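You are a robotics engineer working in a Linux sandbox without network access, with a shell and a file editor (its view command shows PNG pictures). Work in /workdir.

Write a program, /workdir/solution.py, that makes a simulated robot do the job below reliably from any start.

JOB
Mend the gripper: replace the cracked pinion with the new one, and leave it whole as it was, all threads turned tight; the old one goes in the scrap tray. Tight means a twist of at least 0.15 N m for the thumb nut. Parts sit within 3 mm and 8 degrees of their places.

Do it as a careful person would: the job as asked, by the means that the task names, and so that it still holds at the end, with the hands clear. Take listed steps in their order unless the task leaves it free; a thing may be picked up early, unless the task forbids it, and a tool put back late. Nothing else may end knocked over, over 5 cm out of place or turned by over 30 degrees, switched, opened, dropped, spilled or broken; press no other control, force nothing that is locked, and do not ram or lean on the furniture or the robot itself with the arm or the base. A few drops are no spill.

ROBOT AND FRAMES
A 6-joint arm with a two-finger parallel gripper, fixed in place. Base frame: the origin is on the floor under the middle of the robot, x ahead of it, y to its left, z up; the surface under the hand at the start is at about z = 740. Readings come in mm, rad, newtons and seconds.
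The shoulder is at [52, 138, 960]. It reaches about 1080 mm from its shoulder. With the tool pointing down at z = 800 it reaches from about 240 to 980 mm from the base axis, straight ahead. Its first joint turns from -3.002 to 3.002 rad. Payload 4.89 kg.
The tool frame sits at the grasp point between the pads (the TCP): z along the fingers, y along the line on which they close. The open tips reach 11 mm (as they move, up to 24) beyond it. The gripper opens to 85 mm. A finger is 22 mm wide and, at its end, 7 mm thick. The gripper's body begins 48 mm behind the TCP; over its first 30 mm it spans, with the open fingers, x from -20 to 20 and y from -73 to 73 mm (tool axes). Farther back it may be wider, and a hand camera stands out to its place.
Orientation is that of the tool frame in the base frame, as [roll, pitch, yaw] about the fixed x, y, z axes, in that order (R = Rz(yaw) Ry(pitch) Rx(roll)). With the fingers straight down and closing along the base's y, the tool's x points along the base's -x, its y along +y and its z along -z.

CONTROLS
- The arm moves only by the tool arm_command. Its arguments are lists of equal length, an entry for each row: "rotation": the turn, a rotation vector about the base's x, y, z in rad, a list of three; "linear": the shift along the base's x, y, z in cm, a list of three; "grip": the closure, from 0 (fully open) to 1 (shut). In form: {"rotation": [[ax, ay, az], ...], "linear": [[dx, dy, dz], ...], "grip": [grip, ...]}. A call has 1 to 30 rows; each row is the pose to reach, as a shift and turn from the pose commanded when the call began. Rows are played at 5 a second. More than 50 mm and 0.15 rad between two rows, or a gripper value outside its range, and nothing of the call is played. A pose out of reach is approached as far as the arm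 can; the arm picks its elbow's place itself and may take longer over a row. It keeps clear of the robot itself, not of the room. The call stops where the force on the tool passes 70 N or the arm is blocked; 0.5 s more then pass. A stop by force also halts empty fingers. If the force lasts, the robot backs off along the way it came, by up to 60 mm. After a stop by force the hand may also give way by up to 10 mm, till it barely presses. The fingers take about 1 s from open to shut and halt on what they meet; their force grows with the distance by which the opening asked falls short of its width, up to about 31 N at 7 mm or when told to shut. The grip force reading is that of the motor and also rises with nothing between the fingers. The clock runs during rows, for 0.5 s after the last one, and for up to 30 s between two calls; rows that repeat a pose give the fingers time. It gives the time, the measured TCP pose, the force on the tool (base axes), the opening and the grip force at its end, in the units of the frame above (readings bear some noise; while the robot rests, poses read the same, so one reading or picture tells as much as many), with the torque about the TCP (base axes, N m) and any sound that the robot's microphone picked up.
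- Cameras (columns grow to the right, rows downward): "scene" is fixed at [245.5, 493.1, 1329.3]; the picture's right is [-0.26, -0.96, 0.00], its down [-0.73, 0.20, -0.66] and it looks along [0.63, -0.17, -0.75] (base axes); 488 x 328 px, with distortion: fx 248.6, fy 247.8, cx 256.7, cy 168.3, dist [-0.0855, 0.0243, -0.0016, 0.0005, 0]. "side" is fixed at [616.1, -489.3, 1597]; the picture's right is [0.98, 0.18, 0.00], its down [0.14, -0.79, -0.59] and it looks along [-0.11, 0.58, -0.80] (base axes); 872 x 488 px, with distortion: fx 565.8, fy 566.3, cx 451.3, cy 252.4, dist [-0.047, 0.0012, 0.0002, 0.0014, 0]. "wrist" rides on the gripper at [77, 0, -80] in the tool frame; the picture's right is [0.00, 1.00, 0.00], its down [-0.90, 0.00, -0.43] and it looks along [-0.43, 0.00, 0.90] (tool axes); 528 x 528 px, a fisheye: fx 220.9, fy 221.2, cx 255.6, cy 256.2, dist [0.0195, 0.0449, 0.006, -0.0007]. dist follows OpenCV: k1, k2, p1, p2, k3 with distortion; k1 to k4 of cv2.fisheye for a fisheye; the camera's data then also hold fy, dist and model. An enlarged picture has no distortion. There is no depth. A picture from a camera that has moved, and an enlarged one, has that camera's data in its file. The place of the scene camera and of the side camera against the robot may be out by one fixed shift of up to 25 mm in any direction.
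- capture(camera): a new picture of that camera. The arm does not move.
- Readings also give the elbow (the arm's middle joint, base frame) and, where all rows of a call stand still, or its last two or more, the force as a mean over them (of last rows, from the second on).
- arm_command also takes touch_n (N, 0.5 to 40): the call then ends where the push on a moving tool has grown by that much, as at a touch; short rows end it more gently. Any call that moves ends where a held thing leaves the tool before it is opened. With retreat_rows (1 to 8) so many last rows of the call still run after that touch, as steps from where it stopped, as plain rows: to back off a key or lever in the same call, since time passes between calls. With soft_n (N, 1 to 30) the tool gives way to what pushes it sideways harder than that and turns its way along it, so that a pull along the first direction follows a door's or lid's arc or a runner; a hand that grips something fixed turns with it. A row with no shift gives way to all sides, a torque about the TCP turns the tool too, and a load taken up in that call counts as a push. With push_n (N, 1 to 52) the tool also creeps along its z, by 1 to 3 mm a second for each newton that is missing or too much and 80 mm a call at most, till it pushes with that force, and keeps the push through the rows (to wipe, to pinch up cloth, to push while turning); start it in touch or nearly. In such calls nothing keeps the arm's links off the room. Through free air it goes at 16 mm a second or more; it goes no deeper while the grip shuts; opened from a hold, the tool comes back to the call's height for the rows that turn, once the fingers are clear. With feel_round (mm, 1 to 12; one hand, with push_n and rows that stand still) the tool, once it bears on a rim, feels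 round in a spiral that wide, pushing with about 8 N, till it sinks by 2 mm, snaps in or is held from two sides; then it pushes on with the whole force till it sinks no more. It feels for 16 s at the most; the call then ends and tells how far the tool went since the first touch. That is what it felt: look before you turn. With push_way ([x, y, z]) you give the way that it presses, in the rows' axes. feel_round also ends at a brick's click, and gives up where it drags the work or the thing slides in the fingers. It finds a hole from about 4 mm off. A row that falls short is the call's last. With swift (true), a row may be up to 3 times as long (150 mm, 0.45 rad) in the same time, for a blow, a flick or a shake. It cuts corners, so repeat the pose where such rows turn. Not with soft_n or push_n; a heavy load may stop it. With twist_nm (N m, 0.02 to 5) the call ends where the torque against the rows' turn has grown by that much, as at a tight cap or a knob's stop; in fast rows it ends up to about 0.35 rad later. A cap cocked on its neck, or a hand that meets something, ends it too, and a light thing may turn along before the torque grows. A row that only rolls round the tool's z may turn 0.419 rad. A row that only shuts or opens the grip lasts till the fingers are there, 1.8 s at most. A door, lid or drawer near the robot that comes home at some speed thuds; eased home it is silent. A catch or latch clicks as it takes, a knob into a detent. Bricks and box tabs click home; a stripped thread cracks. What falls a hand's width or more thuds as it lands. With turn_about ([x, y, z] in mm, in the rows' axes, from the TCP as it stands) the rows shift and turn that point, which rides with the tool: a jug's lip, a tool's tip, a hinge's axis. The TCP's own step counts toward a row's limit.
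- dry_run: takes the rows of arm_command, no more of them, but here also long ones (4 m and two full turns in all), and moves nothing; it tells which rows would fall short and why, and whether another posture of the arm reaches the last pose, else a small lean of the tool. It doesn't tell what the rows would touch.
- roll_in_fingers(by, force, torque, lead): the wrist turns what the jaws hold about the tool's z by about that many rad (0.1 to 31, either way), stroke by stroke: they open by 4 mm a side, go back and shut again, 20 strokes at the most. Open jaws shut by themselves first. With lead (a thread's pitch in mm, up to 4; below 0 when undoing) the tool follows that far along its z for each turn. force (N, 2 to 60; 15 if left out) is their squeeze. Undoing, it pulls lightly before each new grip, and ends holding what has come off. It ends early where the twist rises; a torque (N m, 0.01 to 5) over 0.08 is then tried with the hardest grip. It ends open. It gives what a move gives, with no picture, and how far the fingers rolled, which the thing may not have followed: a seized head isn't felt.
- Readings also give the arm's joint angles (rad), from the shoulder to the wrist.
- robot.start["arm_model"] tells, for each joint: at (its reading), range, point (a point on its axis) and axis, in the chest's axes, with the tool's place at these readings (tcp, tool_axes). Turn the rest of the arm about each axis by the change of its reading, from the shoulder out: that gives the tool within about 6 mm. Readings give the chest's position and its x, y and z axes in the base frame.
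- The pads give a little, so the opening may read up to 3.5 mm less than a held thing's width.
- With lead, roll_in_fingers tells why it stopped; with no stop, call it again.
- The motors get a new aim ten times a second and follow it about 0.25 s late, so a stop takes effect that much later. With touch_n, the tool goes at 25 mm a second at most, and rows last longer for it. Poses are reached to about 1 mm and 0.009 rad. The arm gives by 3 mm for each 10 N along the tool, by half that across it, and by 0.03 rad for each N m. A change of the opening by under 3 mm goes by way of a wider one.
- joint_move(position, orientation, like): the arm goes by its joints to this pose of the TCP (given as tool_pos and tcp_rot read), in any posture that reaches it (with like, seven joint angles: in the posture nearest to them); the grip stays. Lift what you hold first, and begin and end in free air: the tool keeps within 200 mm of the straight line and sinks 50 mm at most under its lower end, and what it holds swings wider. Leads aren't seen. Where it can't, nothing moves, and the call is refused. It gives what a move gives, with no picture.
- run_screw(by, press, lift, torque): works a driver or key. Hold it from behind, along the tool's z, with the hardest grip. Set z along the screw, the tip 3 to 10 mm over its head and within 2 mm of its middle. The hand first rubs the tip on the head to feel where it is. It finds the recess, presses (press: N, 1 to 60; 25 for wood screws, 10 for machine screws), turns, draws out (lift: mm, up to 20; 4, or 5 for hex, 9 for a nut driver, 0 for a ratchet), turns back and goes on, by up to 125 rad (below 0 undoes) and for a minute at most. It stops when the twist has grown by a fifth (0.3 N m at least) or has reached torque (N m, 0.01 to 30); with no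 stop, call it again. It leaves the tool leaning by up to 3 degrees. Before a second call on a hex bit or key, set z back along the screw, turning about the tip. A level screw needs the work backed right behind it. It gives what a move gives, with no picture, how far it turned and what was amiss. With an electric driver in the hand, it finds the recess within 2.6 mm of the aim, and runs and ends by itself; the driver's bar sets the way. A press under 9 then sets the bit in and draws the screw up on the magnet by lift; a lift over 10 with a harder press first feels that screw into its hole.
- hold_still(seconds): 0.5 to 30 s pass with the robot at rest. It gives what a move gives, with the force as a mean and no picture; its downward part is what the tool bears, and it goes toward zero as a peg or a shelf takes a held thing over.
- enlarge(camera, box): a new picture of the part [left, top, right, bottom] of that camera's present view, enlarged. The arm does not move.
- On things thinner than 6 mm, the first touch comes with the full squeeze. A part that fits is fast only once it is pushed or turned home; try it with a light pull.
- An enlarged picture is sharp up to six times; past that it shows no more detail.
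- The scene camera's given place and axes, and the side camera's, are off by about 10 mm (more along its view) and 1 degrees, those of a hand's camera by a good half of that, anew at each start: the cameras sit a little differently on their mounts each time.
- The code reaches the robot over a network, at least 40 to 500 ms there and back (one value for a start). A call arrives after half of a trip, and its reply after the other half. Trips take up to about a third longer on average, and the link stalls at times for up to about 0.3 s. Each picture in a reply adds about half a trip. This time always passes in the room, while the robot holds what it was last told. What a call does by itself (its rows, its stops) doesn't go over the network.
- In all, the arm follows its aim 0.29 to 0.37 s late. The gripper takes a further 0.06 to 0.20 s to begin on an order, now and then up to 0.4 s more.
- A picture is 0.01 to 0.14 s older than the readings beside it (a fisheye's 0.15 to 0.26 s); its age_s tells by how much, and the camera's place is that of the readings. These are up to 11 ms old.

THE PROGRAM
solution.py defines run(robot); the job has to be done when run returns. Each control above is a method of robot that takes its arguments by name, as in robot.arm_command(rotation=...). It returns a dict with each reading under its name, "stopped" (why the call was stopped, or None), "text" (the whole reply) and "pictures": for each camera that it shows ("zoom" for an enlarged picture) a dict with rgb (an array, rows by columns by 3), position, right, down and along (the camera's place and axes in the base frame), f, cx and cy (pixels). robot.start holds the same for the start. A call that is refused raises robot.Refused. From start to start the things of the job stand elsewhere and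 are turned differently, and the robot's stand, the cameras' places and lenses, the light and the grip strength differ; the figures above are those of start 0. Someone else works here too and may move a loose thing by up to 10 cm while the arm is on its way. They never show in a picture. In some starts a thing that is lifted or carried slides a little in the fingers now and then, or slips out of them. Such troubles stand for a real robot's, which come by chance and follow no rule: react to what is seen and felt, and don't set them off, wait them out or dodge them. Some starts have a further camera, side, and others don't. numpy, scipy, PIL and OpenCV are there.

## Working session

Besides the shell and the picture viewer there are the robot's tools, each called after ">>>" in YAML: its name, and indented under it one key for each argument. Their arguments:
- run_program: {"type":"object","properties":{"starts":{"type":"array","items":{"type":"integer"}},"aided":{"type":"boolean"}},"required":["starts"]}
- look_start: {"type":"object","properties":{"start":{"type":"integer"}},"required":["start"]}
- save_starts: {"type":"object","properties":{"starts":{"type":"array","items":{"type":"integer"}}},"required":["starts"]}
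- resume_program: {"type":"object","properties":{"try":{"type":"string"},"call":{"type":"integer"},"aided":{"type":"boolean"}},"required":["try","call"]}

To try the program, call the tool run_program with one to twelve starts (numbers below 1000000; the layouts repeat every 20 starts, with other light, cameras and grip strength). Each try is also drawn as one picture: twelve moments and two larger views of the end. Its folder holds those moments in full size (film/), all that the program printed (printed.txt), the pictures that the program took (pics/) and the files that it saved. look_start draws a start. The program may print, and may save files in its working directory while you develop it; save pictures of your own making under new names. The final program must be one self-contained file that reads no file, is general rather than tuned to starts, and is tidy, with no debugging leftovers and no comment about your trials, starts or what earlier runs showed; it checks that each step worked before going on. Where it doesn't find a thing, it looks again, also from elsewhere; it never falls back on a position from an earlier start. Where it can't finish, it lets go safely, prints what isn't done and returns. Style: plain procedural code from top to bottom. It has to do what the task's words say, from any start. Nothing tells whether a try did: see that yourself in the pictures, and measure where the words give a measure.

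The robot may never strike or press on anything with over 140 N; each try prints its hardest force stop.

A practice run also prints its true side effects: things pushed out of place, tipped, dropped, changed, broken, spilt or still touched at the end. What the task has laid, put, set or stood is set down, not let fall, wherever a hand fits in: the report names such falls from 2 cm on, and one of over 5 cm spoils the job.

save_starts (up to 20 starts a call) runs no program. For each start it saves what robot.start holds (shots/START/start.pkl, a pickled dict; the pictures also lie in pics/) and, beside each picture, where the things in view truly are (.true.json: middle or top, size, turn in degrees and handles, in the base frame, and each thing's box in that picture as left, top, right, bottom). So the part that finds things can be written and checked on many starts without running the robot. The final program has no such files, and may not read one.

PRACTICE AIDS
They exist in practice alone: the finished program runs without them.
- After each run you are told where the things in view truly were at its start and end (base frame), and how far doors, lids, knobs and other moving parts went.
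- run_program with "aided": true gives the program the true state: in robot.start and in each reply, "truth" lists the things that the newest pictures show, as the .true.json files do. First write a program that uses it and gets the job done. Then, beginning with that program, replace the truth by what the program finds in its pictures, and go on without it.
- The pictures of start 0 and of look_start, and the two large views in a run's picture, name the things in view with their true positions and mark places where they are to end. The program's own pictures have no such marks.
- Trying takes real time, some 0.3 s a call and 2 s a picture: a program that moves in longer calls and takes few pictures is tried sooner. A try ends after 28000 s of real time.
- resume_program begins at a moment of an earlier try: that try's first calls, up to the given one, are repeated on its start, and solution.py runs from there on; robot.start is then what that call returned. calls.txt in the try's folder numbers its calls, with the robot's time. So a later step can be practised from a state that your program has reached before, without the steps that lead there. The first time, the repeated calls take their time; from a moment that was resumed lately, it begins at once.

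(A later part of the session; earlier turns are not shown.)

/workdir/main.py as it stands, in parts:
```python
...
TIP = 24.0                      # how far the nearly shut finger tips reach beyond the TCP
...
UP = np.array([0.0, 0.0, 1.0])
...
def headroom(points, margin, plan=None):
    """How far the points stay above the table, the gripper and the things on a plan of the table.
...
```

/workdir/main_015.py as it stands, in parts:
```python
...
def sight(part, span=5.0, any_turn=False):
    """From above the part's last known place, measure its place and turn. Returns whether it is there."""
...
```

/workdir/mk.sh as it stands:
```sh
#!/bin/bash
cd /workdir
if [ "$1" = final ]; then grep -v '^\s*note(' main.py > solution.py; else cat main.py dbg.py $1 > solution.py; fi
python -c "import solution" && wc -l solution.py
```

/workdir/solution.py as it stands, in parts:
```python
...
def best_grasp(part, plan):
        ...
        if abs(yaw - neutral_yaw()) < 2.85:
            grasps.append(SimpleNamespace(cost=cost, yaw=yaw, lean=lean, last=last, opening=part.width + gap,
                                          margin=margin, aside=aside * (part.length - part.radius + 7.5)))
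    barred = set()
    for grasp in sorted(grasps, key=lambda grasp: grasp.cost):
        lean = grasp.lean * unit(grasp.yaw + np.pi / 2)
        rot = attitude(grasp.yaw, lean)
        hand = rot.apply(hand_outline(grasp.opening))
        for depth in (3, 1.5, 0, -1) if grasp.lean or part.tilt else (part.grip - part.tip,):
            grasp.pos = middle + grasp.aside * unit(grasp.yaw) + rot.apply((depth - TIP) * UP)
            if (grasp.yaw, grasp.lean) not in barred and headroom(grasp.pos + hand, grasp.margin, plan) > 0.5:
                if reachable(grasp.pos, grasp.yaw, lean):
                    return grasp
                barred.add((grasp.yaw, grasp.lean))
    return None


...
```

```bash
cd /workdir && sed -n 420,860p main.py
```

```text
    """Fit a part's edges to a picture.

    A pose is a shift and turns about x, y and z within frame (a place and a rotation). It is sought
    up to spans from guess. Returns the best pose and how well it fits, from about 0 to 1.
    """
    guess, spans = np.array(guess, float), np.array(spans, float)
    pixels_per_mm = view["f"] / np.linalg.norm(frame[0] + frame[1].apply(guess[:3]) - view["position"])
    camera = dict(view, position=frame[1].inv().apply(view["position"] - frame[0]),
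                  axes=frame[1].inv().as_matrix() @ view["axes"])
    image = np.log(view["rgb"].astype(np.float32) + 20)

    def scorer(blur):
        sigma = max(blur * pixels_per_mm, 1.0)
        smooth = cv2.GaussianBlur(image, (0, 0), sigma)
        gx, gy = (cv2.Sobel(smooth, cv2.CV_32F, dx, 1 - dx) * sigma / 8 for dx in (1, 0))
        xx, yy, xy = (gx * gx).sum(2), (gy * gy).sum(2), (gx * gy).sum(2)
        norm = (np.sqrt(xx + yy) + 0.06) * (np.sqrt(xx + yy) + 0.005)
        fields = (xx - yy) / norm, 2 * xy / norm

        def score(poses):
            turned = Rotation.from_euler("XYZ", poses[:, 3:]).as_matrix().transpose(0, 2, 1)
            points = edges[:, :3] @ turned + poses[:, None, :3]
            at = project(camera, points)
            du, dv = np.moveaxis(project(camera, points + 0.1 * edges[:, 3:] @ turned) - at, -1, 0)
            a, b = (map_coordinates(field, [at[..., 1], at[..., 0]], order=1) for field in fields)
            return ((a * (dv * dv - du * du) - b * 2 * du * dv) / (du * du + dv * dv)).mean(1)
        return score

    free = spans > 0
    size = np.abs(edges[:, :2]).max()
    steps = np.r_[[0.7] * 3, [min(0.12, 1.5 / size)] * 2, 0.7 / size]
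    ticks = [np.linspace(-s, s, 2 * int(s / d) + 1) if s >= d else [0.0] for s, d in zip(spans, steps)]
    grid = guess + np.array(list(itertools.product(*ticks)))
    rough, sharp = scorer(0.4), scorer(0.13)
    values = np.concatenate([rough(chunk) for chunk in np.array_split(grid, len(grid) // 2000 + 1)])
    simplex = np.r_[np.zeros((1, free.sum())), np.eye(free.sum())]
    fits = []
    for pose in grid[np.argsort(-values)[:3]]:
        for score, stride in ((rough, 0.7), (sharp, 0.3)):
            basis = np.diag(steps * stride)[free]
            best = minimize(lambda q: -score((pose + q @ basis)[None])[0], simplex[0], method="Nelder-Mead",
                            options=dict(initial_simplex=simplex, xatol=0.03, fatol=1e-3))
            pose = pose + best.x @ basis
        fits.append((pose, -best.fun))
    return max(fits, key=lambda fit: fit[1])


# ---------------------------------------------------------------- finding the gripper

def red_marks(view):
    """The middles, in pixels, of the small red patches in an enlarged picture."""
    red, green, blue = cv2.GaussianBlur(view["rgb"].astype(np.float32), (0, 0), 0.7).transpose(2, 0, 1)
    mask = (red > 1.45 * green + 8) & (red > 1.15 * blue + 8) & (green < 1.3 * blue + 10)
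    count, labels, stats, middles = cv2.connectedComponentsWithStats(mask.astype(np.uint8))
    found = []
    for i in range(1, count):
        depth = (on_plane(view, middles[i], S.origin[2] + MARKS[0, 2]) - view["position"]) @ view["axes"][:, 2]
        if 2 < stats[i, 4] * (depth / view["f"]) ** 2 < 35:
            weight = cv2.dilate((labels == i).astype(np.uint8), np.ones((5, 5))) * np.clip(red - green - 5, 0, None)
            moments = cv2.moments(weight)
            found.append([moments["m10"] / moments["m00"], moments["m01"] / moments["m00"]])
    return np.array(found).reshape(-1, 2)


def match_marks(view):
    """The gripper's middle and heading from its two pairs of red marks, or None."""
    spots = on_plane(view, red_marks(view), S.origin[2] + MARKS[0, 2])
    pairs = [((a + b) / 2, a - b) for a, b in itertools.combinations(spots, 2) if 5 < np.linalg.norm(a - b) < 12]
    half = MARKS[1::2, :2].mean(0)
    for (a, across), (b, _) in itertools.combinations(pairs, 2):
        heading = np.arctan2(*(a - b)[1::-1]) - np.arctan2(half[1], half[0])
        if abs(np.linalg.norm(a - b) / (2 * np.linalg.norm(half)) - 1) < 0.12 and abs(across @ unit(heading)) < 4:
            return (a + b) / 2 - MARKS[0, 2] * UP, heading
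    return None


def blue_places(view):
    """Places with about as much deep blue as the two jaws show, the likeliest first."""
    colours, seen, places = plan_view(view, np.r_[view["position"][:2], TABLE_GUESS + 60], 550, 2.5)
    red, green, blue = colours.transpose(2, 0, 1)
    mask = seen & (blue > 1.5 * green + 5) & (blue > 2.2 * red + 5)
    density = cv2.GaussianBlur(mask.astype(np.float32), (0, 0), 22)
    found = []
    while density.max() > 0.015 and len(found) < 3:
        found.append(places.reshape(-1, 3)[density.argmax()])
        density[np.linalg.norm(places - found[-1], axis=-1) < 160] = 0
    return found


def find_gripper():
    """Look from high up for the blue jaws, and set the work frame roughly by the red marks."""
    high = TABLE_GUESS + 360
    go(np.r_[S.pos[:2], high], lean=(0, 0, 0), or_near=True)
    for reach, bearing in ((680, 0.1), (620, 0.6), (680, -0.4), (820, 0.2), (480, 0.2)):
        go(reach * unit(bearing) + high * UP, bearing, rest=1, or_near=True)
        for place, yaw in itertools.product(blue_places(capture()), (bearing, bearing + 0.8)):
            go(camera_over(place, high + 80 - place[2], yaw), yaw, rest=1, or_near=True)
            match = match_marks(enlarge(place, 125))
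            if match:
                S.origin = match[0]
                across = np.arctan2(S.origin[1], S.origin[0]) - np.pi / 2
                S.heading = across + wrap(match[1] - across, np.pi)
                return
    raise Trouble("the gripper was not found")


def calibrate():
    """Fit the work frame and the camera's mount to the red marks as seen from several sides."""
    sightings = []
    for x, height, turn, tilt in ((100, 290, 0, 0), (-100, 290, 0, 0), (0, 215, 0, -0.4), (0, 215, 0, 0.4),
                                  (0, 190, 1.5, 0), (0, 190, 0, 0), (0, 190, -1.5, 0), (0, 320, -1.5, 0),
                                  (0, 200, -2.3, 0)):
        yaw, lean = S.heading + np.pi / 2 + turn, tilt * unit(S.heading + np.pi / 2)
        go(camera_over(work(x, 0, MARKS[0, 2]), height, yaw, lean), yaw, lean, rest=3, or_near=True)
        view = enlarge(work(0, 0, MARKS[0, 2]), 95)
        match = match_marks(view)
        if match:
            pixels, turned = red_marks(view), Rotation.from_rotvec((S.heading + wrap(match[1] - S.heading, np.pi)) * UP)
            expected = project(view, match[0] + turned.apply(MARKS))
            sightings.append((view, pixels[np.linalg.norm(pixels - expected[:, None], axis=-1).argmin(1)]))
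    if len(sightings) < 6:
        raise Trouble("the gripper's red marks were seen too seldom to measure its place")

    def mount(q):
        return S.mount[0] + q[:3], S.mount[1] @ Rotation.from_rotvec(q[3:6] / 100).as_matrix()

    def misfit(q):
        place, axes = mount(q)
        marks = MARKS + np.r_[np.zeros(6), q[10:16]].reshape(4, 3)
        marks = S.origin + q[6:9] + Rotation.from_rotvec((S.heading + q[9] / 100) * UP).apply(marks)
        errors = [q[:3] / 30, q[3:6] / 5, q[10:16] / 2]
        for view, pixels in sightings:
            pos, rot = view["tool"]
            lens = dict(view, position=pos + rot.apply(place), axes=rot.as_matrix() @ axes)
            errors.append((project(lens, marks) - pixels).ravel())
        return np.concatenate(errors)

    fit = least_squares(misfit, least_squares(misfit, np.zeros(16)).x, loss="soft_l1", f_scale=0.7)
    S.mount, S.origin, S.heading = mount(fit.x), S.origin + fit.x[6:9], S.heading + fit.x[9] / 100
    note("calibration", len(sightings), fit.x, fit.fun.std(), "ERR", wrap(S.origin[:2] - [572.79, 148.4], 35.355), S.origin[2] - 740, np.degrees(S.heading) + 45)
    if np.median(np.abs(fit.fun)) > 1.5:
        raise Trouble("the pictures of the gripper's red marks do not agree")


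def jaw_offsets():
    """How far along x each jaw's red mark stands from the housing's."""
    yaw = S.heading + np.pi / 2
    for height, y in ((175, 0), (235, 0), (200, -40)):
        travel(camera_over(work(0, y, 0), 0, yaw), height, yaw)
        view = enlarge(work(0, 0, MARKS[0, 2]), 105)
        spots = in_work(on_plane(view, red_marks(view), S.origin[2] + MARKS[0, 2]))
        offsets = [[dx for dx, dy, _ in spots - mark if abs(dy) < 3 and abs(dx) < 35] for mark in MARKS]
        note("marks", offsets)
        if all(offsets):
            nearest = np.array([min(found, key=abs) for found in offsets])
            return nearest[2:] - nearest[:2]
    raise Trouble("the jaws' red marks cannot be seen")


# ---------------------------------------------------------------- finding things on the table

def survey(point):
    """A map of the table round the point, which the camera sees from high up and clear of the hand."""
    yaw = S.heading + np.pi / 2
    travel(point + 100 * unit(yaw), OVER, yaw)
    return table_map(capture(), np.r_[point[:2], S.origin[2]])


def cells_of(part, plan):
    """The cells of a plan that the part covers where it lies."""
    sight = (part.foot - plan.eye) / (plan.eye - part.foot)[2]
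    middle = part.foot + (part.foot[2] + part.height / 2 - S.origin[2]) * sight
    return off_part(part, plan.places - middle, part.yaw) < 3 + part.height / 4


def has_colour(part, warmth):
    """Whether these ratios of red to blue, as logarithms, suit the part."""
    return np.percentile(warmth, 70) > 0.3 if part.warm else np.percentile(warmth, 30) < 0.4


def likely_places(part, plan):
    """Where the plan shows something of the part's size and colour, other than the parts whose places are known."""
    things = plan.things | ~plan.seen
    for other in S.parts:
        if other is not part and not other.seated:
            things &= ~cells_of(other, plan)

    def wider_than(cells, radius):
        disc = cv2.getStructuringElement(cv2.MORPH_ELLIPSE, (2 * int(radius / plan.scale) + 1,) * 2)
        return cv2.morphologyEx(cells.astype(np.uint8), cv2.MORPH_OPEN, disc) > 0

    large = depth_in(wider_than(things, part.radius + 14), plan.scale) > -6
    small = wider_than(things & plan.seen & ~large, 4)
    count, labels = cv2.connectedComponents(small.astype(np.uint8))
    found = []
    for cells in (labels == i for i in range(1, count)):
        middle, size = plan.places[cells].mean(0), cells.sum() * plan.scale ** 2 / (np.pi * part.radius * part.length)
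        note("  blob", in_work(middle), size, np.median(plan.warmth[cells])) if 0.2 < size < 4 else 0
        near = np.linalg.norm(within_reach(middle) - middle) < 100
        if near and 0.3 < size < 3.5 and has_colour(part, plan.warmth[cells]):
            toward = plan.eye - middle
            found.append(middle + toward * [1, 1, 0] * part.height / 2 / toward[2])
    return found


def fit_place(part, view, foot, yaw, span, tilt=0.0, turns=0.0):
    """Fit the resting part to a picture, up to span from foot. Returns the fit's score, foot, yaw and tilt."""
    turned = Rotation.from_rotvec(yaw * UP)
    guess, spans = [0, 0, 0, 0, 0, part.hold], [span, span, 0, 0, 0, turns]
    pose, score = fit_edges(view, resting_edges(part, tilt), (foot, turned), guess, spans)
    if part.threaded and not tilt:      # an upright nut shows no collar
        collar = ring(part.steps[0][0], part.height)
        score -= max(fit_edges(view, collar, (foot, turned), pose, [0.1, 0, 0, 0, 0, 0])[1] - 0.2, 0)
    foot = foot + turned.apply(pose[:3])
    shade = np.log(plan_view(view, foot + 0.8 * part.height * UP, 0.7 * part.radius, 0.5)[0] + 6)
    note("  fit", part.name, in_work(foot), "tilt", round(np.degrees(tilt)), "yaw", round(np.degrees(wrap(yaw + pose[5] - part.hold - S.heading))), score, np.percentile(shade[..., 0] - shade[..., 2], [30, 70]))
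    return score * has_colour(part, shade[..., 0] - shade[..., 2]), foot, yaw + pose[5] - part.hold, tilt


def accept(part, fits, least):
    """Take the best of the fits as the part's place, if it is good enough."""
    score, *place = max(fits, key=lambda fit: fit[0])
    if score >= least:
        part.foot, part.yaw, part.tilt = place
    return score >= least


def look_down_on(foot, yaw, radius, width, plumb=False):
    """An enlarged picture with the hand over foot, or with the camera plumb over it."""
    point = camera_over(foot, 0, yaw) if plumb else foot
    travel(point, OVER if in_work(point)[1] > FAR else TRAVEL, yaw, width)
    return enlarge(foot + 8 * UP, radius)


def still_there(part):
    """Measure the part afresh where it was left. Returns whether it still stands upright there."""
    view = look_down_on(part.foot, part.yaw, part.length + 15, part.width + 14)
    fits = [fit_place(part, view, part.foot, part.yaw, 5, tilt, 0.08 * bool(part.period))
            for tilt in part.rests if abs(np.sin(tilt)) < 0.01]
    return accept(part, fits, 0.4) and not part.tilt


def found_at(part, place):
    """Whether the part lies about there on the table, whichever way up."""
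    view = look_down_on(place, S.heading, part.length + 20, 85, plumb=True)
    fits = [fit_place(part, view, place, S.heading, 7, tilt, np.pi if np.sin(tilt) > 0.01 else part.period / 2)
            for tilt in part.rests]
    return accept(part, fits, 0.36)


def found_on_gripper(part):
    """Whether the part lies flat on its shaft or stud, on the racks or on the base plate."""
    yaw, post = S.heading + part.approach, part.seat + THREAD_LENGTH * part.threaded * UP
    view = look_down_on(work(0, 20, 55), S.heading + np.pi / 2, 125, 85)
    fits = [fit_place(part, view, post, yaw, 0.8)]
    if not part.period:
        fits += [fit_place(part, view, work(0, y, z), yaw, 75) for y, z in ((0, 55), (-20, 8))]
    found = accept(part, fits, 0.42 if part.period else 0.55)
    part.seated = found and np.linalg.norm((part.foot - post)[:2]) < 3
    if part.seated:
        part.foot, part.yaw = post, yaw
    return found


def locate(part):
    """Look for the part round its last known place, then all over the table."""
    last = part.foot
    lookouts = [last] + [work(x, y, 0) for y in (-40, 230) for x in (-220, 220, 0, -440, 440)]
    for point in lookouts:
        for place in sorted(likely_places(part, survey(point)), key=lambda place: np.linalg.norm(place - last))[:4]:
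            if found_at(part, place):
                return
        if point is last and np.linalg.norm(in_work(last)[:2]) < 170 and found_on_gripper(part):
            return
    raise Lost(f"the {part.name} was not found")


def free_spot(part, wish, yaw, lean=0.0):
    """A bare place on the table near the wish, where the hand has room to put the part down at that yaw and lean."""
    rot = attitude(yaw, lean * unit(yaw + np.pi / 2))
    tcp = part.grip * UP - rot.apply((TIP + part.tip - part.grip) * UP) + 11 * abs(np.sin(lean)) * UP
    hand = tcp + rot.apply(hand_outline(part.width + 14))
    for x, y in (wish, (-wish[0], wish[1]), (-350, -30), (350, -30)):
        plan = survey(work(x, y, 0))
        along = np.round((part.length - part.radius) * unit(yaw)[1::-1] / plan.scale).astype(int)
        room = np.min([np.roll(depth_in(plan.bare, plan.scale), side * along, (0, 1)) for side in (-1, 0, 1)], 0)
        local = in_work(plan.places)
        good = (room > part.radius + 28) & (local[..., 1] < FAR - 5)
        good[1::2], good[:, 1::2] = False, False
        cost = np.linalg.norm(local[good] - [x, y, 0], axis=-1)
        for spot in plan.places[good][np.argsort(cost)]:
            above = spot + tcp + 150 * UP
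            if np.allclose(within_reach(above, rot), above) and headroom(spot + hand, 8, plan) > 0:
                return spot
    raise Trouble(f"there is no free place for the {part.name}")


def tray_in(view):
    """The middle of the red tray and the heading of its long side, as the picture shows them, or None."""
    colours, seen, places = plan_view(view, np.r_[view["position"][:2], S.origin[2] + 28], 420, 2.0)
    red, green, blue = colours.transpose(2, 0, 1)
    mask = (seen & (red > 1.8 * green + 5) & (red > 1.6 * blue + 5) & (green < 1.4 * blue + 8)).astype(np.uint8)
    mask = cv2.morphologyEx(mask, cv2.MORPH_CLOSE, np.ones((5, 5)))
    for outline in cv2.findContours(mask, cv2.RETR_EXTERNAL, cv2.CHAIN_APPROX_SIMPLE)[0]:
        middle, sides, angle = cv2.minAreaRect(places[outline[:, 0, 1], outline[:, 0, 0], :2].astype(np.float32))
        if min(sides) > 90 and max(sides) < 165:
            note("tray", in_work(np.r_[middle, 740]), sides, angle)
            return np.r_[middle, S.origin[2]], np.radians(angle + 90 * (sides[0] < sides[1]))
    return None


def find_tray():
    """The tray, as seen last from nearly above it."""
    yaw = S.heading + np.pi / 2
    for x in (300, 0, -250, 420, -420):
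        point = work(x, 40, 0)
        for height in (TRAVEL + 130, TRAVEL + 50):
            travel(point, height, yaw)
            tray = tray_in(capture())
            if not tray:
                break
            point = tray[0] + 80 * unit(yaw)
        else:
            return tray
    raise Trouble("the scrap tray was not found")


# ---------------------------------------------------------------- handling

def look_in_hand(part, standing=False):
    """Measure the part's pose in the fingers, which it may have slid in.

    While it is still standing where it was taken, its height is known, which shows the measurement's bias.
    """
    pos, rot = tool_pose()
    frame = (pos, rot * DOWN)
    view = enlarge(pos + frame[1].apply(part.held[:3] + part.height / 2 * UP), min(part.length + 14, 72))
    far = Rotation.from_rotvec(part.hold * UP).apply(part.edges[:, :3])[:, 0] > -4
    edges = part.edges[~(far & (part.edges[:, 2] < part.tip))]
    turns = {np.pi / 2: 0.1, np.pi: 0.005}.get(part.period, 0)
    guess = np.r_[0, 0, -TIP - part.tip, 0, 0, part.hold]
    level = fit_edges(view, edges, frame, guess, [8, 0.6, 8, 0, 0, turns])
    if standing:
        if level[1] < 0.32:
            let_go(part)
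            raise Trouble(f"the {part.name} is not in the fingers' middle")
        guess[2] = part.foot[2] - pos[2]
        part.held = fit_edges(view, edges, frame, guess, [8, 0.6, 0, 0, 0, turns])[0]
        part.bias = np.clip(level[0] - part.held, -2, 2) * [1, 0, 1, 0, 0, 0]
        note("standing", part.name, part.held[:3] - guess[:3], np.degrees(part.held[5]), level[1], "bias", part.bias[:3], "foot", in_work(foot_in_hand(part)))
        return
    tilted = fit_edges(view, edges, frame, guess, [8, 0.6, 8, 0, 0.25, turns])
    note("in hand", part.name, (level[0] - part.bias - part.held)[:3], np.degrees(level[0][5]), level[1], "|", (tilted[0] - part.bias - part.held)[:3], np.degrees(tilted[0][4:]), tilted[1])
    pose, score = tilted if abs(tilted[0][4]) > 0.04 and tilted[1] > level[1] + 0.04 else level
    if score < 0.25:
        raise Trouble(f"the {part.name} cannot be made out in the fingers")
    part.held = pose - part.bias


def pose_for(part, foot, yaw):
    """The hand's place, yaw and lean that put the held part upright with its foot there."""
    yaw = yaw - (part.held[5] - part.hold)
    lean = -part.held[4] * unit(yaw + np.pi / 2)
    return foot - (attitude(yaw, lean) * DOWN).apply(part.held[:3]), yaw, lean


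def foot_in_hand(part):
    pos, rot = tool_pose()
    return pos + (rot * DOWN).apply(part.held[:3])


def close_on(part, least=None):
    """Shut the fingers on something as wide as the part, or as its least extent; on anything else, open them again."""
    go(width=0)
    if S.reply["finger_force"] < 15:
        go(rest=2)
    if not (least or part.width) - 3.5 < S.reply["grip_width"] < part.width + (5 if least else 2):
        note("missed", S.reply["grip_width"])
        let_go(part, 9)
        raise Trouble(f"the {part.name} is not between the fingers")
    S.holding, S.held_width, part.held = part, S.reply["grip_width"], np.r_[0, 0, -TIP - part.tip, 0, 0, part.hold]


def let_go(part, gap=14):
    S.holding = None
    go(width=part.width + gap)
    if S.reply["grip_width"] < part.width + gap / 2:
        go(rest=2)


def reach_for(part, pos, opening, plan=None):
    """From above, bring the open fingers down round the part till the TCP is at pos, slowly where room is scarce."""
    hand = pos + attitude(S.yaw, S.lean).apply(hand_outline(opening))
    above = 5 + max(part.height - part.tip, 2 * part.radius * abs(np.sin(part.tilt)), -headroom(hand, 8, plan))
    go(pos + (above + 8) * UP, width=opening)
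    settle(pos + above * UP)
    if feel_down(above):
        if S.pos[2] > pos[2] + 2.5:
            raise Trouble(f"something is in the fingers' way at the {part.name}")
        go(S.pos + 1.5 * UP)
    else:
        settle(pos)


def lift(part):
    """Draw the held part straight up, off its shaft or studs if it is on them."""
    clear = max(S.origin[2] + part.post * part.seated - foot_in_hand(part)[2], 0) + 5
    if move(S.pos + clear * UP, step=4, touch_n=15):
        raise Trouble(f"the {part.name} does not come off")
    part.seated = False


def take(part):
    """Pick the part up from its seat or from the table."""
    if not part.seated and not still_there(part):
        search(part)
        if not still_there(part):
            raise Trouble(f"the {part.name} does not stay where it was found")
    if part.seated:
        travel(part.foot, TRAVEL, part.yaw, width=part.width + 14)
    else:
        go(yaw=part.yaw)
    reach_for(part, part.foot + (TIP + part.tip) * UP, part.width + 14)
    close_on(part)
    look_in_hand(part, standing=True)
    if part.seated and part.threaded:
        unscrew(part)
    lift(part)


def route(part, start, end):
    """Closely spaced points along the shortest way that leads as little as may be over the gripper and loose parts."""
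    def spaced(corners):
        legs = zip(corners, corners[1:])
        return np.concatenate([np.linspace(a, b, int(np.linalg.norm(b - a) / 3) + 2) for a, b in legs])

    def cost(track):
        loose = [off_part(other, track - other.foot, other.yaw) < part.length + 4
                 for other in S.parts if other is not part and not other.seated]
        return len(track) + 5 * (gripper_height(track, part.length) > 0).sum() + 3 * np.sum(loose)
```

```bash
cd /workdir && sed -n 860,1290p main.py
```

```text
    start, end = (np.r_[point[:2], S.origin[2]] for point in (start, end))
    corners = [work(x, y, 0) for x in (-165, -125, -38, 38, 125, 215) for y in (-85, 86)]
    tracks = (spaced([start, *via, end]) for count in range(3) for via in itertools.permutations(corners, count))
    return min(tracks, key=cost)


def carry(part, foot, yaw, lean=(0, 0, 0), plan=None):
    """Bring the held part above foot, gently and no higher than need be."""
    underside = patch(-part.length, part.length, 0, part.radius, 0)
    underside = underside[off_part(part, underside) < 2]
    underside = Rotation.from_euler("XYZ", part.held[3:]).apply(underside) + part.held[:3]
    outline = np.r_[hand_outline(S.held_width), DOWN.apply(underside)]
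    track = route(part, foot_in_hand(part), foot)
    turns = np.linspace(np.r_[S.yaw, S.lean], np.r_[yaw, lean], len(track))
    places, heights = [], []
    for point, turn in zip(track, turns):
        rot = attitude(turn[0], turn[1:])
        places.append(point - (rot * DOWN).apply(part.held[:3]))
        heights.append(max(LOW, 9 - headroom(places[-1] + rot.apply(outline), 6, plan)))
    along = np.r_[0, np.cumsum(np.linalg.norm(np.diff(track, axis=0), axis=1))]
    heights = (np.array(heights) - 3 * np.abs(along - along[:, None])).max(1)
    path = np.r_[[np.r_[S.pos, S.yaw, S.lean]], np.c_[np.array(places) + heights[:, None] * UP, turns]]
    shifts, spins = (np.linalg.norm(np.diff(half, axis=0), axis=1) for half in (path[:, :3], path[:, 3:]))
    clock = np.r_[0, np.cumsum(np.maximum(shifts / 13, spins / 0.12))]
    ticks = np.r_[np.linspace(0, clock[-1], int(clock[-1]) + 2)[1:], clock[-1], clock[-1]]
    rows = np.array([np.interp(ticks, clock, column) for column in path.T]).T
    note("carry", part.name, len(rows), np.c_[in_work(track)[:, :2], heights][np.linspace(0, len(track) - 1, 7).astype(int)].round().astype(int).tolist())
    why = play([(row[:3], row[3], row[4:]) for row in rows])
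    if why:
        raise Trouble(f"the arm was stopped while it carried the {part.name}: {why}")


def lowest(part):
    """The height of the held part's foot, or of the finger tips where they stand out below it."""
    return min(foot_in_hand(part)[2], tool_pose()[0][2] - TIP)


def set_down(part, foot):
    """Stand the held part there. Returns False, with the part still held, if it meets anything higher."""
    yaw, reach = S.heading + np.pi / 2, np.linalg.norm(foot[:2])
    lean = np.clip((reach - EASY_REACH) / 260, 0, 0.6) * np.cross(foot * [1, 1, 0] / reach, UP)
    carry(part, foot, yaw, lean)
    look_in_hand(part)
    highest = foot[2] + 4 + part.radius * np.linalg.norm(lean)
    if not feel_down(foot_in_hand(part)[2] - foot[2] + 10) or lowest(part) > highest:
        go(S.pos + LOW * UP, step=10)
        return False
    note("down", part.name, in_work(foot_in_hand(part)))
    part.foot, part.yaw = np.r_[foot_in_hand(part)[:2], foot[2]], yaw
    let_go(part)
    go(S.pos + 30 * UP, step=15)
    return True


def park(part, wish):
    """Take the part off the gripper and stand it on the table, unless a slip has left it standing there."""
    if not part.seated:
        return
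    spot = free_spot(part, wish, S.heading + np.pi / 2)
    take(part)
    if not set_down(part, spot):
        raise Trouble(f"the {part.name} could not be put down")


def spot_in_tray():
    """The place on the tray's floor that is as near its middle as the arm easily reaches."""
    middle, heading = find_tray()
    grid = np.array(list(itertools.product(np.linspace(-20, 20, 9), np.linspace(-10, 10, 5))))
    spots = middle + grid @ [unit(heading), unit(heading + np.pi / 2)] + 4 * UP
    stretch = np.maximum(np.linalg.norm(spots[:, :2], axis=1) - EASY_REACH, 0)
    return spots[np.argmin(np.linalg.norm(grid, axis=1) + 5 * stretch)]


def lies_in_tray(part):
    """Whether something of the part's size and brown colour shows within the tray's rim."""
    middle, heading = find_tray()
    colours, _, places = plan_view(enlarge(middle + 10 * UP, 90), middle + 10 * UP, 80, 1.0)
    red, green, blue = colours.transpose(2, 0, 1)
    along, across = (np.abs((places - middle) @ unit(heading + turn)) for turn in (0, np.pi / 2))
    brown = (along < 62) & (across < 52) & (red > green) & (green > 0.45 * red) & (green > 1.35 * blue + 2)
    note("in tray", brown.sum() / (np.pi * part.radius ** 2))
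    return brown.sum() > 0.3 * np.pi * part.radius ** 2


def scrap(part):
    """Take the part off the gripper and stand it in the tray."""
    spot = spot_in_tray()
    take(part)
    if not set_down(part, spot) or not lies_in_tray(part):
        raise Trouble(f"the {part.name} did not get into the tray")


def set_jaws():
    """Slide the loose jaws to their red marks, where they have left them."""
    for _ in range(3):
        offsets = jaw_offsets()
        if np.abs(offsets).max() < 1.0:
            return
        for x, offset in zip((-57, 57), offsets):
            if abs(offset) > 0.7:
                travel(work(x + offset, 0, 0), TRAVEL, S.heading + np.pi * (x > 0), width=44)
                settle(work(x + offset, 0, 96 + TIP))
                go(width=18, rest=2)
                settle(work(x, 0, 96 + TIP))
                go(width=44, rest=2)
    if np.abs(jaw_offsets()).max() > 2:
        raise Trouble("the jaws do not go to their marks")


def slide_on(part, height):
    """Lower the held part over its shaft or studs till its foot bears at that height over its seat."""
    yaw = S.heading + part.approach
    carry(part, part.seat, yaw)
    start = np.r_[part.seat[:2], S.origin[2] + part.post + 4]
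    for dx, dy, turn in ((0, 0, 0), (0, 0, 0), (1, 0, 0.03), (-1, 0, -0.03), (0, 1, -0.03), (0, -1, 0.03)):
        look_in_hand(part)
        aim = start + dx * unit(yaw) + dy * unit(yaw + np.pi / 2)
        settle(*pose_for(part, aim, yaw + turn * (part.period == np.pi / 2)))
        bears = feel_down(start[2] - part.seat[2] - height + 8, 5)
        note("slide", part.name, bears, in_work(foot_in_hand(part)), S.reply["force"])
        if bears and lowest(part) < part.seat[2] + height + 1.5:
            return
        go(*pose_for(part, start + 7 * UP, yaw), step=8, rest=2)
    raise Trouble(f"the {part.name} does not go onto its place")


def install(part):
    """Take the part from the table and put it on its seat."""
    take(part)
    if part.threaded:
        screw_on(part)
    else:
        slide_on(part, 0)
    let_go(part)
    part.foot, part.yaw, part.seated = part.seat, S.heading + part.approach, True
    go(S.pos + 30 * UP, step=15)


# ---------------------------------------------------------------- after a slip

def best_grasp(part, plan):
    """How to take the part as it lies, or None.

    A grasp has the TCP's place, the hand's yaw, its opening, and its leans in taking and in putting down; a lean
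    is about the line on which the fingers close, and raises the camera. The best one leaves the part most nearly
    upright, leans least, takes it in the pads' middle and has room to spare.
    """
    middle, grasps = part.foot + grip_height(part, part.tilt) * UP, []
    for turn, lean, aside, (gap, margin) in itertools.product(
            np.arange(0, 2 * np.pi - 0.01, part.period or np.pi / 12), np.radians([0, -11, -22, -33, 11, 22, 33]),
            (0, -0.55, 0.55, -0.95, 0.95), ((14, 10), (14, 4), (10, 2.5), (6, 1.5))):
        yaw = neutral_yaw() + wrap(part.yaw + turn - neutral_yaw())
        square = abs(np.sin(turn) * np.sin(part.tilt)) < 0.01
        tilt = part.tilt * (1 if part.tilt > 3 else np.cos(turn))
        last = np.clip(lean + tilt, -0.78, 1.08) if square else lean
        left = abs(tilt - last + lean) if square else part.tilt + 0.3 + abs(np.sin(2 * turn))
        cost = (4 * left + 2 * abs(lean) + 0.3 * bool(lean) + 0.7 * abs(aside) + 2 / margin
                + 0.05 * abs(yaw - S.heading - part.approach))
        if abs(yaw - neutral_yaw()) < 2.85:
            grasps.append(SimpleNamespace(cost=cost, yaw=yaw, lean=lean, last=last, opening=part.width + gap,
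                                          margin=margin, aside=aside * (part.length - part.radius + 7.5)))
    barred = set()
    for grasp in sorted(grasps, key=lambda grasp: grasp.cost):
        lean = grasp.lean * unit(grasp.yaw + np.pi / 2)
        rot = attitude(grasp.yaw, lean)
        hand = rot.apply(hand_outline(grasp.opening))
        for grasp.depth in (3, 1.5, 0, -1) if grasp.lean or part.tilt else (part.grip - part.tip,):
            grasp.pos = middle + grasp.aside * unit(grasp.yaw) + rot.apply((grasp.depth - TIP) * UP)
            if (grasp.yaw, grasp.lean) not in barred and headroom(grasp.pos + hand, grasp.margin, plan) > 0.5:
                if reachable(grasp.pos, grasp.yaw, lean):
                    return grasp
                barred.add((grasp.yaw, grasp.lean))
    return None


def way_out(part, plan, grasp):
    """A level shift that takes the hand and the part from that grasp to where they have room all round, or None."""
    rot = attitude(grasp.yaw, grasp.lean * unit(grasp.yaw + np.pi / 2))
    hand = grasp.pos + 3 * UP + rot.apply(hand_outline(grasp.opening))
    ways = [way for way in map(unit, np.arange(16) * np.pi / 8)
            if headroom(spine(part) + 3 * UP + 45 * way, part.radius + 3, plan) > 0
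            and all(headroom(hand + far * way, far / 3, plan) > 0 for far in (3, 6, 12, 24, 34, 45))]
    return 45 * max(ways, key=lambda way: way @ np.sum(ways, 0)) if ways else None


def under_housing(part):
    """Whether the gripper is in the way of lifting the part from the table."""
    return in_work(part.foot)[2] < 2 and headroom(spine(part) + part.height * UP, part.radius + 1) < 0


def is_plain(part, grasp):
    """Whether the grasp takes the part upright from the table, squarely, with room to spare and in the camera's sight."""
    sight = np.linspace(grasp.pos + attitude(grasp.yaw).apply(S.mount[0]), part.foot + part.height * UP, 30)
    return (in_work(part.foot)[2] < 2 and not (part.tilt or grasp.lean or grasp.aside or under_housing(part))
            and grasp.margin >= 4 and np.isclose(grasp.depth, part.grip - part.tip) and headroom(sight, part.radius) > 0)


def move_clear(part, plan, grasp):
    """Take the part with that grasp, and put it down in the open with the hand at its last lean.

    From under the housing, or with a scant hold low down, it is only drawn out a little way.
    """
    scant = (grasp.aside or grasp.margin < 4) and in_work(part.foot)[2] < 10
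    shift = way_out(part, plan, grasp) if scant or under_housing(part) else None
    if shift is None and under_housing(part):
        raise Lost(f"the {part.name} cannot be drawn out from under the housing")
    yaw = S.heading + np.pi * (grasp.last > 0)
    if shift is None:
        spot = free_spot(part, (-230, -70), yaw, grasp.last)
    else:
        spot = np.r_[(part.foot + shift)[:2], S.origin[2]]
    travel(grasp.pos, TRAVEL, grasp.yaw, width=grasp.opening)
    go(np.r_[grasp.pos[:2], S.pos[2]], lean=grasp.lean * unit(grasp.yaw + np.pi / 2))
    reach_for(part, grasp.pos, grasp.opening, plan)
    part.lost = True
    close_on(part, min(part.width, part.height))
    at, rot = tool_pose()
    part.held = np.r_[(rot * DOWN).inv().apply(part.foot - at), 0, -grasp.lean, 0]
    if shift is None:
        carry(part, spot, yaw, grasp.lean * unit(yaw + np.pi / 2), plan)
        lean = grasp.last * unit(yaw + np.pi / 2)
        go(spot + (part.length / 2 + 20) * UP - attitude(yaw, lean).apply((TIP - 2) * UP), lean=lean, step=10)
    else:
        go(S.pos + 3 * UP)
        go(S.pos + shift, step=6)
    feel_down(part.length / 2 + 24)
    note("released", shift, in_work(S.pos), np.degrees(grasp.last), S.reply["grip_width"])
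    let_go(part, 9)
    part.foot = spot
    go(S.pos - attitude(S.yaw, S.lean).apply(30 * UP) + 10 * UP, step=10)
    go(S.pos + 60 * UP, lean=(0, 0, 0))


def search(part):
    """Find the part, and see to it that it is on its seat, or upright on the table with room for the hand.

    Where the hand cannot get at it, a part that stands next to it is moved first.
    """
    for _ in range(7):
        part.seated = False
        locate(part)
        if part.seated:
            break
        plan = survey(part.foot)
        crowd = [part] + [other for other in S.parts if other is not part and not other.seated
                          and off_part(other, part.foot - other.foot, other.yaw) < part.length + 22]
        for thing in crowd:
            plan.depth = depth_in(plan.things & ~cells_of(thing, plan), plan.scale)
            grasp = (thing is part or still_there(thing)) and best_grasp(thing, plan)
            note("grasp", thing.name, in_work(thing.foot), np.degrees(thing.tilt), grasp and (np.degrees([wrap(grasp.yaw - S.heading), grasp.lean, grasp.last]), grasp.aside, grasp.margin), TRUTH(thing), KEEP(thing, plan))
            if grasp:
                break
        else:
            raise Lost(f"the hand cannot get at the {part.name}")
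        if len(crowd) == 1 and is_plain(part, grasp):
            part.yaw = grasp.yaw
            break
        move_clear(thing, plan, grasp)
    else:
        raise Lost(f"the {part.name} could not be stood up")
    part.lost = False


def free_hand():
    """Leave what is held on its shaft or stud if it is on one, else on the table, and lift the hand."""
    part = S.holding
    if part:
        foot = foot_in_hand(part)
        if np.linalg.norm((foot - part.seat)[:2]) > 4 or in_work(foot)[2] > part.post - 2:
            yaw = S.heading + np.pi / 2
            carry(part, free_spot(part, (-200, -80), yaw), yaw)
            feel_down(in_work(foot_in_hand(part))[2] + 10)
        part.foot = foot_in_hand(part)
        let_go(part, 10)
    travel(S.pos)


def persist(step, part, *more):
    """Do a step; where the part slips or the step fails, find the part again and begin the step anew."""
    for tries_left in reversed(range(6)):
        try:
            if S.holding:
                free_hand()
            if part.lost and step is scrap and lies_in_tray(part):
                return
            if part.lost:
                search(part)
            return step(part, *more)
        except Trouble as trouble:
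            note("TROUBLE", trouble, in_work(S.pos))
            if isinstance(trouble, Slipped):
                S.holding.foot, S.holding = foot_in_hand(S.holding), None
                S.reply = S.robot.hold_still(seconds=3)
            if isinstance(trouble, Lost) or not tries_left:
                raise
            print(f"Trying again, as {trouble}.")
            part.lost = True


# ---------------------------------------------------------------- the thumb nuts

def stroke_ends():
    """The yaws between which a nut is turned, with the camera kept off the leaflet's side."""
    middle = S.heading + 1.3
    return max(middle - 2.0, neutral_yaw() - 2.8), min(middle + 2.0, neutral_yaw() + 2.8)


def twist(yaw, **options):
    """Turn the held nut to that yaw, following its thread."""
    return move(S.pos + (yaw - S.yaw) / (2 * np.pi) * THREAD_LEAD * UP, yaw, turn=0.4, **options)


def regrip(nut, yaw, height):
    """Open, turn the hand to that yaw, and take hold again of the nut, which stands so high over its seat."""
    let_go(nut, 9)
    go(yaw=yaw, turn=0.4)
    go(nut.seat + (height + TIP + nut.tip) * UP, yaw, (0, 0, 0))
    close_on(nut)


def unscrew(nut):
    """Undo the held nut stroke by stroke till it follows a light pull."""
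    first, last = stroke_ends()
    height = nut.foot[2] - nut.seat[2]
    for _ in range(16):
        start = S.yaw
        twist(last)
        height = min(height + (S.yaw - start) / (2 * np.pi) * THREAD_LEAD, THREAD_LENGTH)
        if height > THREAD_LENGTH - 1:
            move(S.pos + 4 * UP, step=2, rest=4)
            note("pull", height, in_work(tool_pose()[0]), S.reply["mean force"])
            if S.reply["mean force"][2] > -3:
                return
            go(S.pos - 4 * UP)
        regrip(nut, first, height)
    raise Trouble(f"the {nut.name} does not come off its stud")


def screw_on(nut):
    """Set the held nut on its stud, run it down and tighten it."""
    slide_on(nut, THREAD_LENGTH)
    last, first = stroke_ends()
    height = THREAD_LENGTH
    for _ in range(16):
        start = S.yaw
        met = twist(last, twist_nm=0.12)
        height = max(height + (S.yaw - start) / (2 * np.pi) * THREAD_LEAD, 0)
        if met and height < 1.2:
            break
        regrip(nut, first, height - 0.3)
    else:
        raise Trouble(f"the {nut.name} does not run down its stud")
    regrip(nut, S.heading + nut.approach, 0)
    look_in_hand(nut)
    note("nut foot", in_work(foot_in_hand(nut)))
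    if foot_in_hand(nut)[2] > nut.seat[2] + 1.5:
        raise Trouble(f"the {nut.name} has stopped short of the bridge")
    S.holding = None
    for torque in (0.25, 0.21, 0.18, 0.16):
        S.reply = S.robot.roll_in_fingers(by=2, force=20, torque=torque, lead=THREAD_LEAD)
        adopt_pose()
        note("roll", torque, S.reply["fingers rolled"], S.reply["stopped"])
        if "torque asked" in (S.reply["stopped"] or ""):
            break
    else:
        raise Trouble(f"the {nut.name} did not come tight")


# ---------------------------------------------------------------- the job

def begin(robot):
    S.robot, S.reply, S.grip, S.holding, S.parts, S.table_tint = robot, robot.start, 0.0, None, [], None
    S.origin, S.heading = TABLE_GUESS * UP, 0.0
    S.shoulder = np.add(robot.start["chest position"], robot.start["arm_model"]["point"][0])
    adopt_pose()
    pos, rot = tool_pose()
    S.lens = robot.capture(camera="wrist")["pictures"]["wrist"]
    axes = np.array([S.lens["right"], S.lens["down"], S.lens["along"]], float).T
    S.mount = rot.inv().apply(np.array(S.lens["position"]) - pos), rot.inv().as_matrix() @ axes


def inspect(old, nuts):
    """Look the work over: the jaws at their marks, the nuts down on the bridge and the old pinion in the tray."""
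    if np.abs(jaw_offsets()).max() > 2.5:
        raise Trouble("the jaws do not stand at their marks")
    view = look_down_on(work(0, 0, 88), S.heading, 85, 85, plumb=True)
    for nut in nuts:
        if fit_place(nut, view, nut.seat, nut.yaw, 1.5)[0] < 0.4:
            raise Trouble(f"the {nut.name} is not seen on its seat")
    if not lies_in_tray(old):
        raise Trouble(f"the {old.name} is not seen in the tray")


def list_steps():
    """The job's steps in their order: what each is called, its function and that function's arguments."""
    nuts = [new_part("near thumb nut", NUT, -52, 88, True), new_part("far thumb nut", NUT, 52, 88, True)]
    stack = [new_part("bearing bridge", BRIDGE, 0, 82, False), new_part("bearing", BEARING, 0, 81, False),
             new_part("spacer bush", BUSH, 0, 69, True)]
    old, new = new_part("cracked pinion", PINION, 0, 45, True), new_part("new pinion", PINION, 0, 45, False)
    new.foot, new.seated = work(-220, 0, 0), False
    wishes = (0, -110), (-265, 60), (215, -15), (-205, 65), (150, -120)
    return [("find the new pinion", persist, search, new),
            *[(f"take off the {part.name}", persist, park, part, wish) for part, wish in zip(nuts + stack, wishes)],
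            ("put the cracked pinion in the scrap tray", persist, scrap, old),
            ("set the jaws to their marks", set_jaws),
            *[(f"fit the {part.name}", persist, install, part) for part in [new] + stack[::-1]],
            *[(f"screw the {part.name} on tight", persist, install, part) for part in nuts],
            ("check the work", inspect, old, nuts)]


def run(robot):
    begin(robot)
    steps = [("the whole job",)]
    try:
        find_gripper()
        calibrate()
        steps = list_steps()
        while steps:
            _, function, *arguments = steps[0]
            function(*arguments)
            steps.pop(0)
        print("Done: the new pinion is in, both nuts are tight and the cracked pinion lies in the tray.")
    except (Trouble, robot.Refused) as trouble:
        print(f"Stopped, as {trouble}. Not done: {'; '.join(step[0] for step in steps)}.")
    try:
        free_hand()
        go(within_reach(np.r_[S.pos[:2], S.origin[2] + OVER]), width=85)
    except (Trouble, robot.Refused) as trouble:
        print(f"The hand could not be taken clear, as {trouble}.")
```

```bash
cd /workdir && cp main.py main_031pre.py && cat ed.py && python - <<'EOF'
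s=open('main.py').read()
def rep(a,b):
    global s
    assert s.count(a)==1,(a,s.count(a))
    s=s.replace(a,b)
rep("for grasp.depth in (3,","for depth in (3,")
rep("rot.apply((grasp.depth - TIP) * UP)","rot.apply((depth - TIP) * UP)")
rep('''"""Whether the grasp takes the part upright from the table, squarely, with room to spare and in the camera's sight."""''',
    '''"""Whether the grasp takes the part squarely and upright from the table, with room to spare and in sight."""''')
rep("and grasp.margin >= 4 and np.isclose(grasp.depth, part.grip - part.tip) and headroom(sight, part.radius) > 0)",
    "and grasp.margin >= 4 and headroom(sight, part.radius) > 0)")
open('main.py','w').write(s)
EOF
./mk.sh final; awk 'length>120' solution.py; cat dbg.py; cat show.sh; cat exp_small.py; ./mk.sh
```

```text
import re
class Ed:
    def __init__(s): s.s=open('/workdir/main.py').read()
    def rep(s,a,b,n=1):
        assert s.s.count(a)>=1,a
        assert n==0 or s.s.count(a)==n,(a,s.s.count(a))
        s.s=s.s.replace(a,b)
    def func(s,name,new):
        m=re.search(r'^def %s\(.*?(?=^\n\n|\Z)'%name,s.s,re.S|re.M); assert m,name
        s.s=s.s[:m.start()]+new.strip('\n')+'\n'+s.s[m.end():]
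    def save(s): open('/workdir/main.py','w').write(s.s)
1269 solution.py


def note(*a):
    np.set_printoptions(precision=2, suppress=True, linewidth=250, legacy="1.25")
    f = lambda x: round(float(x), 2) if isinstance(x, (float, np.floating)) else x
    with open("log.txt", "a") as out:
        print(f"[{S.reply['clock']}]", *[f(x) for x in a], file=out)


def TRUTH(part):
    if "truth" not in S.reply:
        return ""
    T = S.robot.capture(camera="wrist")["truth"]
    T = T["things"] if isinstance(T, dict) else T
    T = [(np.round(in_work(np.array(t["centre"]))), t.get("tilt")) for t in T if "centre" in t and part.name.split()[-1] == t["name"].split()[-1] and ("pinion" not in part.name or part.name == t["name"])]
    return ("TRUE", min(T, key=lambda t: np.linalg.norm(t[0] - in_work(part.foot)))) if T else ""


def KEEP(part, plan):
    import pickle
    if "truth" in S.reply:
        state = {k: v for k, v in vars(S).items() if k not in ("robot", "reply", "lens")}
        state["reply"] = {"joint angles": S.reply["joint angles"], "clock": S.reply["clock"]}
        pickle.dump((state, S.parts.index(part), plan), open(f"grasp_{S.reply['clock']:.0f}.pkl", "wb"))
    return ""
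#!/bin/bash
# compact view of a log
python - "$@" <<'P'
import sys,re
for f in sys.argv[1:]:
    print("==",f); fits=[]
    for l in open(f"/workdir/runs/{f}/log.txt"):
        l=l.rstrip()
        m=re.match(r"\[(\S+)\]   fit (.*?) \[(.*?)\] tilt (\d+) yaw (\S+) (\S+)",l)
        if m:
            fits.append(f"{m[4]}:{m[6]}"); t=m[1]; continue
        if re.search(r"touch|pull|blob|tray|in hand|standing|carry|marks|calibration|was let fall|RECOVERED|lies| down |slide .* True|nut foot|roll|released",l): continue
        l=re.sub(r"\s+"," ",l); l=re.sub(r"(\d)\.\d*",r"\1",l); l=l.replace("array","").replace("thumb ","").replace("'TRUE', ","T").replace("(","").replace(")","").replace("[ ","[").replace(" ]","]")
        print(l[:150], " ".join(fits[-4:]) if "grasp" in l or "TROUBLE" in l else ""); fits=[]
P


import os, sys, pickle
RNG = np.random.default_rng(int.from_bytes(os.urandom(4), "little"))
real_play, real_look = play, look_down_on
ARMED = []


def look_down_on(foot, yaw, radius, width, plumb=False):
    view = real_look(foot, yaw, radius, width, plumb)
    T = S.robot.capture(camera="wrist")["truth"]
    T = T["things"] if isinstance(T, dict) else T
    pickle.dump((view, foot, yaw, T, S.origin, S.heading), open(f"view_{S.reply['clock']:.0f}.pkl", "wb"))
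    return view


def play(rows, **options):
    part = S.holding
    if ARMED and sys._getframe(1).f_code.co_name == "carry":
        ARMED.clear()
        rows = rows[:RNG.integers(4, len(rows) - 1)]
        if len(rows) > 30:
            real_play(rows[:-30]); rows = rows[-30:]
        back = attitude(S.yaw, S.lean).inv()
        S.reply = S.robot.arm_command(rotation=[(attitude(*r[1:]) * back).as_rotvec().tolist() for r in rows],
                                      linear=[((r[0] - S.pos) / 10).tolist() for r in rows],
                                      grip=[1] * (len(rows) - 2) + [1 - (part.width + 10) / 85] * 2)
        adopt_pose()
        S.grip = 1 - (part.width + 10) / 85
        note("INJECT", part.name, in_work(foot_in_hand(part)))
        S.robot.hold_still(seconds=6)
        note("  lies", TRUTH(part))
        raise Slipped(f"the {part.name} was let fall")
    return real_play(rows, **options)



def drop_once(part, done):
    if not done:
        take(part)
        done.append(1)
        ARMED.append(1)
        carry(part, part.seat, S.heading + part.approach)


def upset_jaws():
    for x in (-57, 57):
        d = RNG.uniform(-7, 7)
        travel(work(x, 0, 0), TRAVEL, S.heading + np.pi * (x > 0), width=44)
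        settle(work(x, 0, 96 + TIP))
        go(width=18, rest=2)
        settle(work(x + d, 0, 96 + TIP))
        note("UPSET", x, d, S.reply["grip_width"], S.reply["force"])
        go(width=44, rest=2)


real_steps = list_steps


def list_steps():
    steps = []
    for step in real_steps():
        steps.append(step)
        if len(step) > 2 and step[2] is park and "bridge" not in step[0] and "near" not in step[0]:
            steps += [s for _ in range(3 if 'bearing' in step[0] else 1) for s in (("drop", persist, drop_once, step[3], []), step)]
    return steps
1314 solution.py
```

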